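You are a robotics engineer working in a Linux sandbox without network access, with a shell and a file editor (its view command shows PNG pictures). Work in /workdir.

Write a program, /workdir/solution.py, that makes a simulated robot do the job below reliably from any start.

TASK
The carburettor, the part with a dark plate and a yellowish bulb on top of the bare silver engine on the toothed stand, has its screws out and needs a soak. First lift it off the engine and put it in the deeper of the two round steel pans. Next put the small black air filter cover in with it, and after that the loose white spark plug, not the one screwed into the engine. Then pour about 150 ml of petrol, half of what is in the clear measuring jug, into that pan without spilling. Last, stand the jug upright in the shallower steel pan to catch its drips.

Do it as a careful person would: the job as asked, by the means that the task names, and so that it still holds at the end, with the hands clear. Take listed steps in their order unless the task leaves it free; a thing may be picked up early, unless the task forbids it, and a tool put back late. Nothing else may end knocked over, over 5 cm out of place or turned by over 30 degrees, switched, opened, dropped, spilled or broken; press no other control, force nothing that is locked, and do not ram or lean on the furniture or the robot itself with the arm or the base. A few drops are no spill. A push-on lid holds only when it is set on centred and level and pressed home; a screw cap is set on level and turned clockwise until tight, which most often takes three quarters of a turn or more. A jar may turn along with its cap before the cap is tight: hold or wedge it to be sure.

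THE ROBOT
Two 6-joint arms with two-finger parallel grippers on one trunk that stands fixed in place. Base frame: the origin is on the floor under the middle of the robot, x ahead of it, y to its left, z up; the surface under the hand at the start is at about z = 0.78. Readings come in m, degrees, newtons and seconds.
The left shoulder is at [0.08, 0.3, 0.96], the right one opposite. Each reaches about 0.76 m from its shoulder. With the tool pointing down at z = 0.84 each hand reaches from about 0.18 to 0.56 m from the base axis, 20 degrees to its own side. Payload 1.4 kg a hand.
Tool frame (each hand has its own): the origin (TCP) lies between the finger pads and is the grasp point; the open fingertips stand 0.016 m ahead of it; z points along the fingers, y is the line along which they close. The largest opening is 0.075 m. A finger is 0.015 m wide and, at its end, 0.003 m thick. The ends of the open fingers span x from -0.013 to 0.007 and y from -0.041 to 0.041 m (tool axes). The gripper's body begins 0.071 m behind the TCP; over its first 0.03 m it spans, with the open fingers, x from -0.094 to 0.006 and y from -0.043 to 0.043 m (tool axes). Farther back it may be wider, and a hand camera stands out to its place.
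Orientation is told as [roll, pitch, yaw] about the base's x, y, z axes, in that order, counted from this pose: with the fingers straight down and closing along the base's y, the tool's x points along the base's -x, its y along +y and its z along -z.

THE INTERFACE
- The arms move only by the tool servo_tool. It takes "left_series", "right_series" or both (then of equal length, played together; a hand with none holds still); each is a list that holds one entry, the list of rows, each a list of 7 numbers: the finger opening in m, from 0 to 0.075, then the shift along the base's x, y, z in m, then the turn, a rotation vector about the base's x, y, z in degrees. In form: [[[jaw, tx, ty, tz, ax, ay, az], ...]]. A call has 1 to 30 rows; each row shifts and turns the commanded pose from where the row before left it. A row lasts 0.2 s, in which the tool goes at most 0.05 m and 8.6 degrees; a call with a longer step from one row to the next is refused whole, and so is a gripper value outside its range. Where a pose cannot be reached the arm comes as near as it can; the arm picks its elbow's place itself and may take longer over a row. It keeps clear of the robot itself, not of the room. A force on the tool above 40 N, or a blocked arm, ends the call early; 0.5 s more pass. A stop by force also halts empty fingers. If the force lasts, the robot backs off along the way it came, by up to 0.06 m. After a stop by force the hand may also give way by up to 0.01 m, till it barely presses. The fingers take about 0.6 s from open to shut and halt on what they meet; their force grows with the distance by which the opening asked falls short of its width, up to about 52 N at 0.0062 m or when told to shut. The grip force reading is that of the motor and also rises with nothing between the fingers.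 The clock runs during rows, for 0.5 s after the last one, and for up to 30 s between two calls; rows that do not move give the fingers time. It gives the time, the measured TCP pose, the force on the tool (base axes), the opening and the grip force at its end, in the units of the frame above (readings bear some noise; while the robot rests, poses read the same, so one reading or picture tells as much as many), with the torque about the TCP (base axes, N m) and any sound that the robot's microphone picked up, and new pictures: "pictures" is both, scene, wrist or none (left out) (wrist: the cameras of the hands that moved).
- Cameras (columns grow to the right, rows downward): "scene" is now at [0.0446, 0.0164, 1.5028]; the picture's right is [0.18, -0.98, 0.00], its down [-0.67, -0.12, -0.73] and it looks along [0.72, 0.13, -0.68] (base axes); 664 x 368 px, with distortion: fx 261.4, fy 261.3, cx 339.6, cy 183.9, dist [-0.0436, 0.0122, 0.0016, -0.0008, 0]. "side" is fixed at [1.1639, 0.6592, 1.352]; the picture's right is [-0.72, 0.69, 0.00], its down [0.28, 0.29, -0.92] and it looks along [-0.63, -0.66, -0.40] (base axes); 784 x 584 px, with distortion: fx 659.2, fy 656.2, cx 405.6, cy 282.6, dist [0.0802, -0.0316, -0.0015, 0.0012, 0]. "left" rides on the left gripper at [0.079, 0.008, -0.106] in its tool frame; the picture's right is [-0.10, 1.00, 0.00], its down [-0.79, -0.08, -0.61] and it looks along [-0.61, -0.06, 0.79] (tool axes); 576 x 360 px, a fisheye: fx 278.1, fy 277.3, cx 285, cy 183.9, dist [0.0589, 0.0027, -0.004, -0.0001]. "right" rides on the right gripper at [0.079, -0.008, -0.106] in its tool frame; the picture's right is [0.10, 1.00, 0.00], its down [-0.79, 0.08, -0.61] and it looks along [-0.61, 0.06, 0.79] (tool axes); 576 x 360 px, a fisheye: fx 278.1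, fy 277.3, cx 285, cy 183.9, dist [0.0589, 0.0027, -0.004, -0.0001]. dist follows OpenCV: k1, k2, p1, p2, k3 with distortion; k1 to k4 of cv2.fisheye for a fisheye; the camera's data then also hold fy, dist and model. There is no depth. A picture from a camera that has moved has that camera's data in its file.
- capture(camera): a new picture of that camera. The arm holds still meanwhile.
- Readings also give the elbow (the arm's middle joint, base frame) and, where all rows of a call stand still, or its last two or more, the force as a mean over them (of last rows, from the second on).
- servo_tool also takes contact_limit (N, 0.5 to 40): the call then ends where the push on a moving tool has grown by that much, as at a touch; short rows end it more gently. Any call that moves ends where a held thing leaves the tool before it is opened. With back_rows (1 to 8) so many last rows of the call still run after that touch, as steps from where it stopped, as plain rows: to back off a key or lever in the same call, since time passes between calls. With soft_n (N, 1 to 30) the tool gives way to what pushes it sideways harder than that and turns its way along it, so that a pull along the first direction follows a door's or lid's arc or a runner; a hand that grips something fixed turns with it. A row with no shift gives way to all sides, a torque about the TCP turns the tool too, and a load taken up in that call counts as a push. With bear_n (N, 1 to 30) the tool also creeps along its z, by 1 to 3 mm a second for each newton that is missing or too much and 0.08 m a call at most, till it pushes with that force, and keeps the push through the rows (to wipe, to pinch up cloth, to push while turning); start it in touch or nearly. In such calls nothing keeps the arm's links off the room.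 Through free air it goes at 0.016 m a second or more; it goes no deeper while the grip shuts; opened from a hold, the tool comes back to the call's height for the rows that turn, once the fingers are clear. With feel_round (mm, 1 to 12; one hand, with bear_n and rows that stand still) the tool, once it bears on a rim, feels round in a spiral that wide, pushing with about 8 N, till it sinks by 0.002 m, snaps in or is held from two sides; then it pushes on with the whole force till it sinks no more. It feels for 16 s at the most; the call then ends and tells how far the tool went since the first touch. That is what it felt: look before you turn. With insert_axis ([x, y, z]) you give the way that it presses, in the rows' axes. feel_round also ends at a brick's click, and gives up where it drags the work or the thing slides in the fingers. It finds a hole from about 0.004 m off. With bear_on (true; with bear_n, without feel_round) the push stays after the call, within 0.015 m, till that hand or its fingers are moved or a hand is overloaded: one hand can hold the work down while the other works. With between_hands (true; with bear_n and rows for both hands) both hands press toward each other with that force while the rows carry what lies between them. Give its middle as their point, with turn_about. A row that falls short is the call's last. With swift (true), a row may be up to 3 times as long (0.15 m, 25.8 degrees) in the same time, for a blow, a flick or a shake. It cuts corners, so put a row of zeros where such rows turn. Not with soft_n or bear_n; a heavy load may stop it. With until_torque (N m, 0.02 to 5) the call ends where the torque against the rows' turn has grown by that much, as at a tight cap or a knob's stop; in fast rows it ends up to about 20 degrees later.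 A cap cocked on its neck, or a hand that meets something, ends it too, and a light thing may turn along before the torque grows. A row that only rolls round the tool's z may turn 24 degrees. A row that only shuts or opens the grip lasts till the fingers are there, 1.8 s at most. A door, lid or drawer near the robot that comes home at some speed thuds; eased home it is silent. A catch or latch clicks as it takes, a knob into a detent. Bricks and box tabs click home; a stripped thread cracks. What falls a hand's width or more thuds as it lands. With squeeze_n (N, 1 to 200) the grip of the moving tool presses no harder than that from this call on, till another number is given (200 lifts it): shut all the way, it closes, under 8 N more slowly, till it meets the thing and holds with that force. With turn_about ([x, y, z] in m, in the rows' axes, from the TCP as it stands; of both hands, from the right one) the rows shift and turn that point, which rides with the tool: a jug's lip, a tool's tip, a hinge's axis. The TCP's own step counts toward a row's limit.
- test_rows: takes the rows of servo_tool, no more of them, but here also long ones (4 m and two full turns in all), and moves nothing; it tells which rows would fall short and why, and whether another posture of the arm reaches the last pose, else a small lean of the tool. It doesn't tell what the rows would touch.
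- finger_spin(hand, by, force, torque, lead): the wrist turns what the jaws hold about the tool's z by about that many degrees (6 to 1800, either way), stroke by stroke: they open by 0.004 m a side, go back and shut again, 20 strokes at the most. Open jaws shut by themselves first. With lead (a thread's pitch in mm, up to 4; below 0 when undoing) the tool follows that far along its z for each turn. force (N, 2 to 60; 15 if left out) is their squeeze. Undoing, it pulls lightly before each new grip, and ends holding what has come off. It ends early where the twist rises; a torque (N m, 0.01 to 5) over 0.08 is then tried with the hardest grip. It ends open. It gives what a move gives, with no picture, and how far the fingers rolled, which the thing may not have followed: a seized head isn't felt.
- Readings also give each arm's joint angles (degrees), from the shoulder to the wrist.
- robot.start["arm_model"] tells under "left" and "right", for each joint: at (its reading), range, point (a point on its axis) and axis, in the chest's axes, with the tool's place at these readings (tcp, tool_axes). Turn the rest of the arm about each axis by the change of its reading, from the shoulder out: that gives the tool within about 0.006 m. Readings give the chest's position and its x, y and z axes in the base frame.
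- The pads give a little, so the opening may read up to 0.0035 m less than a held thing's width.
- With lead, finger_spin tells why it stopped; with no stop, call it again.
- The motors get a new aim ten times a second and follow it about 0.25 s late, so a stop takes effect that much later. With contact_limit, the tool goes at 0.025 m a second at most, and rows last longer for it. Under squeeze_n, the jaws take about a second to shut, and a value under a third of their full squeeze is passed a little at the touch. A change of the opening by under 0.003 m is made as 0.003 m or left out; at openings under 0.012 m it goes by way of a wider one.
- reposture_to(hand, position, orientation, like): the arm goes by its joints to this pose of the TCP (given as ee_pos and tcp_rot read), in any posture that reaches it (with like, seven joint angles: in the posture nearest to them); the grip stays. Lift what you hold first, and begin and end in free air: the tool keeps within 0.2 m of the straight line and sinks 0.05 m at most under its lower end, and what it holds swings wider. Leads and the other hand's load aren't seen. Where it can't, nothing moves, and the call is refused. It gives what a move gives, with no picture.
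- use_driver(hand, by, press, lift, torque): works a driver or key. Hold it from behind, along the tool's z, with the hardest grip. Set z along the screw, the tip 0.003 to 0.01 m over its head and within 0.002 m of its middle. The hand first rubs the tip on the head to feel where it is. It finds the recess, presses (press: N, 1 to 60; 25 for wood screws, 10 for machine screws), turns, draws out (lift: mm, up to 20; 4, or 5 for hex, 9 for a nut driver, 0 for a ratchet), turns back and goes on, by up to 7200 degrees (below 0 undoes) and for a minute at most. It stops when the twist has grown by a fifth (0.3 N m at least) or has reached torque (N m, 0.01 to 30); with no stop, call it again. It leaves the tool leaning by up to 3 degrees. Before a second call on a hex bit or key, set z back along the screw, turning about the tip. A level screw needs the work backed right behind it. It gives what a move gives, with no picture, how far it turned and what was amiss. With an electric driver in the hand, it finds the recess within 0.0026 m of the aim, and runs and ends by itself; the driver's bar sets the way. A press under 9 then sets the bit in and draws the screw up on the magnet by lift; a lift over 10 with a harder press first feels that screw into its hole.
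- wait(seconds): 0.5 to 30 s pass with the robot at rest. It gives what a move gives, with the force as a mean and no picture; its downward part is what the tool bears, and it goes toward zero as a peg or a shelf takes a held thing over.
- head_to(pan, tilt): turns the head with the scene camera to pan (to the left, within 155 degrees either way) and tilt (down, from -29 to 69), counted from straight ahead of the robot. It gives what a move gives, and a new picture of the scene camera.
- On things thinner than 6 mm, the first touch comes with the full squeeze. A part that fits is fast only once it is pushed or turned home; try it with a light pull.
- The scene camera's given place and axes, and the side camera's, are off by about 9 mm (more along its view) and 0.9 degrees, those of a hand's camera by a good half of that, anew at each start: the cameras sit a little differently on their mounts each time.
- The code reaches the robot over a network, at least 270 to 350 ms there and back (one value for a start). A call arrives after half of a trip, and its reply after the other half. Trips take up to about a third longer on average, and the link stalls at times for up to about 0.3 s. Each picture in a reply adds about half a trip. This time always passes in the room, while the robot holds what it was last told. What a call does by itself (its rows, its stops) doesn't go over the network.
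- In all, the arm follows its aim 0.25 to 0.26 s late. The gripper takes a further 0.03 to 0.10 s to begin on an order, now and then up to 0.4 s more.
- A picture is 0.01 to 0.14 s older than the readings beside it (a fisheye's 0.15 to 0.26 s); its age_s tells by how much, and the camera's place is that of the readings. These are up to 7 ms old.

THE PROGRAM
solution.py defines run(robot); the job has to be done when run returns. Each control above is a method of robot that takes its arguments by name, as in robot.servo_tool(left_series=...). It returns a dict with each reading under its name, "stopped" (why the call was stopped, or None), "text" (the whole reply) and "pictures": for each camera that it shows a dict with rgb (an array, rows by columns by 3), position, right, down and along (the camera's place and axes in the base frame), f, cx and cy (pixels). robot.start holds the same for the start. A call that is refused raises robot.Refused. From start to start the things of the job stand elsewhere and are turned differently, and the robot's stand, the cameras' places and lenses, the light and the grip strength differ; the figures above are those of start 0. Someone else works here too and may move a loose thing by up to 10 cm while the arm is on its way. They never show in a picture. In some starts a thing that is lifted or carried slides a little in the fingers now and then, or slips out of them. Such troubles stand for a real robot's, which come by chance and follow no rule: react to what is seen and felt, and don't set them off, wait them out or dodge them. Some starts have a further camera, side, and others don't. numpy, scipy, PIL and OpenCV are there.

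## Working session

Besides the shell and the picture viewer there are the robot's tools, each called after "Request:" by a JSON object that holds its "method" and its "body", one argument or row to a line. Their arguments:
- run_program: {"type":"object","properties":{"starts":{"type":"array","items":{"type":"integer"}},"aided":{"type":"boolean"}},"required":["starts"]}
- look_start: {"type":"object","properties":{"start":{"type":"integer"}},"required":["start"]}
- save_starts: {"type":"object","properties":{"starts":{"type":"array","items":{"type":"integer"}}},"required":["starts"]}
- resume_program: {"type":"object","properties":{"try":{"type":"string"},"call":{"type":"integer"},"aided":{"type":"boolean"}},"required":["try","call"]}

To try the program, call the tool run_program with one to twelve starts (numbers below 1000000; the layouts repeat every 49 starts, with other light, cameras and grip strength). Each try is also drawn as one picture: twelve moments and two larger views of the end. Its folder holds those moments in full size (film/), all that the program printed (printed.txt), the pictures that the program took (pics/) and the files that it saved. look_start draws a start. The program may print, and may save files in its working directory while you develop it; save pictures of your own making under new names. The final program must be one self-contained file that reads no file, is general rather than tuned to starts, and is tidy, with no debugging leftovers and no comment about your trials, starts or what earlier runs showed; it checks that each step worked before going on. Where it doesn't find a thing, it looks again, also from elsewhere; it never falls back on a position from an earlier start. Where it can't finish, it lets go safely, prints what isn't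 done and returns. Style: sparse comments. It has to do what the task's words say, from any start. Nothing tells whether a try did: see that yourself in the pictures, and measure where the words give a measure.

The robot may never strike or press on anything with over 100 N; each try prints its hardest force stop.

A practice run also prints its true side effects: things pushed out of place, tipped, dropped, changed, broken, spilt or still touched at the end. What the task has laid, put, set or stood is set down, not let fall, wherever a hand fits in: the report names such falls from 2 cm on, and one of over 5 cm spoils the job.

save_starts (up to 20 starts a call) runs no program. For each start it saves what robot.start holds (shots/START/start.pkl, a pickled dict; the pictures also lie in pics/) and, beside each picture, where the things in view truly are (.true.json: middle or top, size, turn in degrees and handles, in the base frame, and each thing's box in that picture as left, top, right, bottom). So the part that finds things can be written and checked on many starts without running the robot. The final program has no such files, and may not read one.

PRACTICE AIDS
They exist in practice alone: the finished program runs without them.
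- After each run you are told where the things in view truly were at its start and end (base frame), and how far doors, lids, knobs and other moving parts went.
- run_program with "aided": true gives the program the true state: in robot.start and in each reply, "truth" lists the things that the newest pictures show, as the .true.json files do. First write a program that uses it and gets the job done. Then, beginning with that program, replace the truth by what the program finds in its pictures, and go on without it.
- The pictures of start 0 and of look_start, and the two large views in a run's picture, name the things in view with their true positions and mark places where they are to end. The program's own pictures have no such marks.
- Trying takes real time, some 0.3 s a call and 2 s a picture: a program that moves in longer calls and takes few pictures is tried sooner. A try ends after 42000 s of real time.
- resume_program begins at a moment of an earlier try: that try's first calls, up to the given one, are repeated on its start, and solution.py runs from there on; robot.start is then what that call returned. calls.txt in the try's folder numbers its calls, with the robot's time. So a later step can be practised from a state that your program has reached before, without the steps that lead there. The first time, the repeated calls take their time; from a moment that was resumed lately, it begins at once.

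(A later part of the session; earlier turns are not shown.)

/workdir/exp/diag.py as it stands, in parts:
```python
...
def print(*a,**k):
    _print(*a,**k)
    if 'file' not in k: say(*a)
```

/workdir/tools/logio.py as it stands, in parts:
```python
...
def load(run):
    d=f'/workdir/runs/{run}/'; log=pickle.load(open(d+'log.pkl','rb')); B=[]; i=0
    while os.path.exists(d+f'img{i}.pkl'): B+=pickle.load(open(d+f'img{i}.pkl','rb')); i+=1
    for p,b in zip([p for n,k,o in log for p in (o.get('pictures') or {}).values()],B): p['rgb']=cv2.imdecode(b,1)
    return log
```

View /workdir/runs/020_start56/film.png

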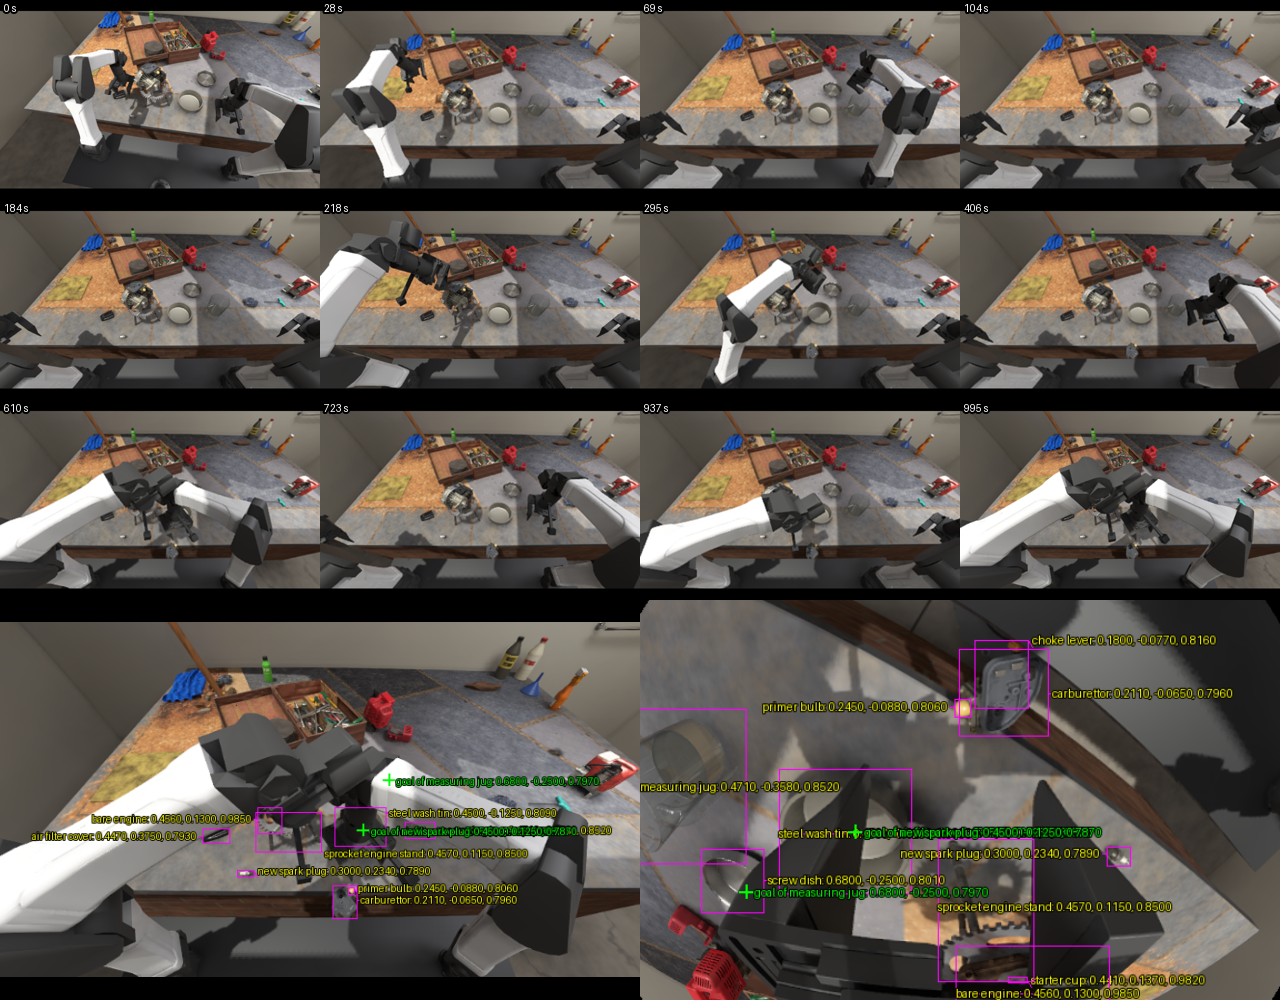

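```bash
cd /workdir && cat > tools/grips.py <<'EOF'
import pickle,sys,glob,numpy as np
for d in sorted(glob.glob(f'/workdir/runs/{sys.argv[1]}_start*')):
    log=pickle.load(open(d+'/log.pkl','rb')); out=[]
    for i,(n,k,o) in enumerate(log):
        for h in ('left','right'):
            r=k.get(h+'_series')
            if r and len(r[0])==2 and not np.any(r[0]): out.append(f"[{i}]{h[0]}{o[h+'_width']*1e3:.0f}")
    print(d.split('_')[-1],' '.join(out))
EOF
python tools/grips.py 020; for s in 52 73 53; do echo == $s; grep -E "dropping|after|release|Trouble: [a-z]|identify (c|p)" runs/020_start$s/diag.txt | sed -E 's/ guess err/ G/; s/ err / /g' | cut -c1-125; done; echo == 60;  grep -vE "identify tin|track" runs/020_start60/diag.txt | sed -E 's/ guess err/ G/; s/ err / /g' | cut -c1-125 | sed -n '20,60p'
```

```text
start50 [72]l59
start52 [71]l59 [121]r52 [131]r53 [138]r51 [200]l60 [245]l59 [297]l20 [353]l20
start53 [72]l59 [134]l56 [179]l0 [223]l36 [273]l20 [320]l20
start56 [76]l59
start57 [75]l59 [130]l50 [137]l48 [144]l48 [195]l35 [243]l59 [298]l20 [342]l20
start60 [71]l59 [147]r61 [156]r60 [164]r52 [302]r57 [310]r50 [319]r38 [371]l35 [412]l55 [462]l20 [504]l20
start73 [77]l59 [125]r59 [171]l57 [220]l66 [227]l64 [282]l20 [329]l21
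start76 [133]r5 [188]r5 [241]r10 [292]r10
start80 [96]r4 [131]r10 [202]r10
start81 [103]r5 [134]r10 [183]r10
== 52
[58] identify carb 3 0.39 -4,0,-0 yaw -0 tilt 1/0 G -4,-0,1 yaw -3 tilt 0/0 3s
[75] dropping carb [0.476 0.094 1.092]
[103] identify carb 3 0.27 4,-4,0 yaw 0 tilt 180/180 G 2,-2,1 yaw -2 tilt 180/180 21s
[162] release carb [ 12. -10.  32.]
[168] after carb 2 0.31 was 5,2,12 yaw -7 tilt 180/180 now 5,-4,-1 yaw 0 tilt 178/180
[177] identify cover 3 0.58 1,-0,-0 yaw -0 tilt 0/0 G 0,3,0 yaw -1 tilt 0/0 2s
[204] dropping cover [0.469 0.395 0.85 ]
[228] identify cover 3 0.60 1,-1,-0 yaw -0 tilt 0/0 G -5,-8,0 yaw 173 tilt 180/0 11s
[266] release cover [ -3. -15.  54.]
[271] after cover 2 0.16 was -11,7,14 yaw 21 tilt 0/33 now 1,8,9 yaw -2 tilt 27/33
[272] identify cover 2 0.29 9,-14,6 yaw -94 tilt 98/33 G -11,7,14 yaw 21 tilt 0/33 8s
[283] identify plug 3 0.49 0,0,1 yaw -1 tilt 90/90 G 0,-4,1 yaw 0 tilt 90/90 2s
[299] dropping plug [0.297 0.275 0.822]
[324] identify plug 3 0.14 -9,65,1 yaw -74 tilt 90/103 G -3,78,2 yaw 3 tilt 90/103 5s
[332] identify plug 3 0.13 1,229,-0 yaw -143 tilt 77/103 G -21,198,2 yaw -87 tilt 90/103 3s
[339] identify plug 3 0.45 1,0,0 yaw 98 tilt 80/103 G -1,-2,2 yaw 93 tilt 90/103 5s
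[369] release plug [-3. 36. 15.]
[374] after plug 2 0.22 was 2,2,2 yaw 92 tilt 78/90 now -1,-5,-2 yaw 103 tilt 68/90
== 73
[58] identify carb 3 0.40 -8,1,2 yaw 1 tilt 1/0 G -4,-0,1 yaw -3 tilt 0/0 3s
[81] dropping carb [0.463 0.039 1.115]
[107] identify carb 3 0.37 -1,2,0 yaw 1 tilt 0/0 G -29,19,27 yaw 73 tilt 117/0 21s
[142] release carb [-11.  10.  25.]
[148] after carb 2 0.37 was -5,4,5 yaw 2 tilt 0/0 now -2,-0,-0 yaw 1 tilt 2/0
[157] identify cover 3 0.59 -3,-0,1 yaw 1 tilt 0/0 G -3,2,0 yaw 10 tilt 0/0 2s
[176] dropping cover [0.305 0.225 0.873]
[202] identify cover 3 0.42 -3,1,0 yaw 1 tilt 177/180 G -3,-3,0 yaw -2 tilt 180/180 10s
[247] release cover [-13.   4.  53.]
[252] after cover 2 0.51 was -1,-0,-1 yaw -0 tilt 180/180 now 2,-1,-1 yaw -3 tilt 173/180
[263] identify plug 3 0.45 -2,-1,1 yaw -1 tilt 90/90 G -4,-6,1 yaw 0 tilt 90/90 1s
[286] dropping plug [0.292 0.259 0.874]
[312] identify plug 3 0.39 -2,-1,1 yaw -89 tilt 90/90 G -5,0,1 yaw -96 tilt 90/90 4s
[347] release plug [ 46. -10.  31.]
[352] after plug 2 0.31 was 7,12,18 yaw 16 tilt 52/90 now 6,6,18 yaw 33 tilt 56/90
== 53
[58] identify carb 3 0.38 -7,3,0 yaw 1 tilt 1/0 G -4,-1,1 yaw -3 tilt 0/0 3s
[76] dropping carb [ 0.402 -0.009  1.052]
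[102] identify carb 3 0.35 4,-5,-1 yaw 0 tilt 176/180 G -54,14,50 yaw -128 tilt 117/180 32s
[108] identify carb 3 0.34 3,-5,-3 yaw 2 tilt 180/180 G 4,-5,-1 yaw 0 tilt 176/180 26s
[117] identify cover 3 0.57 -1,0,0 yaw 1 tilt 0/0 G -1,-1,0 yaw 0 tilt 0/0 2s
[138] dropping cover [0.332 0.232 0.882]
[164] identify cover 3 0.61 -0,1,0 yaw 0 tilt 0/0 G -6,-6,8 yaw -176 tilt 138/0 9s
[180] Trouble: the fingers have no proper hold
[205] identify cover 3 0.64 -1,0,1 yaw 1 tilt 0/0 G -7,-5,0 yaw 178 tilt 180/0 10s
[242] release cover [-17. -21.  53.]
[248] after cover 2 0.21 was 3,3,-1 yaw 6 tilt 0/0 now -6,2,8 yaw 5 tilt 5/0
[249] identify cover 2 0.26 9,1,-8 yaw 175 tilt 105/0 G 3,3,-1 yaw 6 tilt 0/0 9s
[260] identify plug 3 0.44 -1,-0,1 yaw -1 tilt 90/90 G 0,-2,1 yaw 0 tilt 90/90 1s
[277] dropping plug [0.328 0.195 0.87 ]
[303] identify plug 3 0.39 1,-0,1 yaw 180 tilt 90/90 G -1,-2,1 yaw 160 tilt 90/90 4s
[337] release plug [32. 24. 16.]
[342] after plug 2 0.33 was 2,1,1 yaw 106 tilt 90/90 now 3,1,3 yaw 100 tilt 110/90
== 60
[248] identify carb 3 0.21 3,3,-4 yaw -1 tilt 166/164 G -19,17,-11 yaw -69 tilt 23/164 21s
[258] identify carb 3 0.21 3,3,-4 yaw -1 tilt 167/164 G -19,17,-11 yaw -69 tilt 23/164 23s
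[264] identify carb 3 0.21 6,-2,-11 yaw -4 tilt 177/164 G 49,-25,-12 yaw -87 tilt 180/164 22s
[270] identify carb 3 0.18 3,3,-3 yaw -1 tilt 166/164 G 6,-2,-11 yaw -4 tilt 177/164 17s
[276] identify carb 3 0.20 6,-2,-13 yaw -4 tilt 178/164 G -95,16,-1 yaw 30 tilt 55/164 18s
[282] identify carb 3 0.19 3,3,-3 yaw 0 tilt 166/164 G 6,-2,-13 yaw -4 tilt 178/164 21s
[322] in_hand carb was 4,-2,13 yaw -0 tilt 177/176 now 2,-3,1 yaw -5 tilt 178/176 w 0.0378 1s
[328] in_hand carb was 1,-2,3 yaw -4 tilt 180/174 now 6,2,-3 yaw -2 tilt 178/174 w 0.0378 1s
[332] in_hand carb was 5,3,-3 yaw -3 tilt 180/176 now 7,3,-5 yaw -5 tilt 178/176 w 0.0378 0s
[338] release carb [ 6. 12. 25.]
[343] after carb 2 0.34 was 7,2,4 yaw -5 tilt 180/180 now 2,3,-0 yaw -3 tilt 176/180
[353] identify cover 3 0.57 1,-0,0 yaw -0 tilt 0/0 G 2,2,0 yaw 6 tilt 0/0 2s
[374] in_hand cover was -4,-1,1 yaw -1 tilt 3/3 now 1,2,-1 yaw -0 tilt 4/3 w 0.0353 1s
[375] dropping cover [0.445 0.385 0.866]
[376] Trouble: DEV DROP
[400] identify cover 3 0.51 1,-0,0 yaw -0 tilt 0/0 G -14,-16,26 yaw 172 tilt 105/0 9s
[415] in_hand cover was 3,1,-1 yaw -0 tilt 2/1 now 3,1,-1 yaw -0 tilt 2/1 w 0.0554 0s
[425] in_hand cover was 1,-3,0 yaw 0 tilt 1/1 now 1,-3,0 yaw 0 tilt 0/1 w 0.0552 1s
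[431] release cover [ 7. -1. 58.]
[436] after cover 2 0.29 was 13,-1,18 yaw 2 tilt 0/31 now 3,-3,0 yaw -3 tilt 25/31
[437] identify cover 2 0.27 -5,17,26 yaw 67 tilt 98/31 G 13,-1,18 yaw 2 tilt 0/31 11s
[448] identify plug 3 0.48 -0,-0,1 yaw -1 tilt 90/90 G -2,-4,1 yaw -15 tilt 90/90 1s
[466] dropping plug [0.349 0.275 0.852]
[467] Trouble: DEV DROP
[491] identify plug 3 0.38 0,-0,1 yaw 84 tilt 81/103 G 0,1,2 yaw 88 tilt 90/103 4s
[524] release plug [-46. -16.  20.]
[529] after plug 2 0.26 was 0,3,8 yaw 90 tilt 65/103 now -7,2,14 yaw 89 tilt 59/103
[529] Done; poured about 0 of 0 ml.
[532] cpu 822 real 3219
```

```bash
cd /workdir; ls; wc -l src/*.py; cat tools/sub.py tools/build.py
```

```text
drops.json
exp
map.pkl
mode.txt
old
pics
prep.pkl
runs
shots
solution.py
src
start0
tools
v
   246 src/a_geom.py
   283 src/b_calib.py
   150 src/c_arm.py
   190 src/d_plan.py
   295 src/e_fit.py
   114 src/f_things.py
   225 src/g_scene.py
   592 src/h_job.py
  2095 total
def sub(f,a,b,n=1):
    f='/workdir/'+f; s=open(f).read(); assert s.count(a)>=1,(f,a); open(f,'w').write(s.replace(a,b) if n==0 else s.replace(a,b,n))
import sys,re,glob
def body(f):
    return ''.join(l for l in open(f) if not re.match(r'from [a-z]_\w+ import \*',l)).strip('\n')
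parts=[body(f) for f in sorted(glob.glob('/workdir/src/[a-z]_*.py'))]
if len(sys.argv)>1:
    parts.append(body('/workdir/exp/wrap.py'))
    parts+=[body(f'/workdir/exp/{n}.py') for n in sys.argv[1:] if n!='log']
open('/workdir/solution.py','w').write('\n\n\n'.join(parts)+'\n')
```

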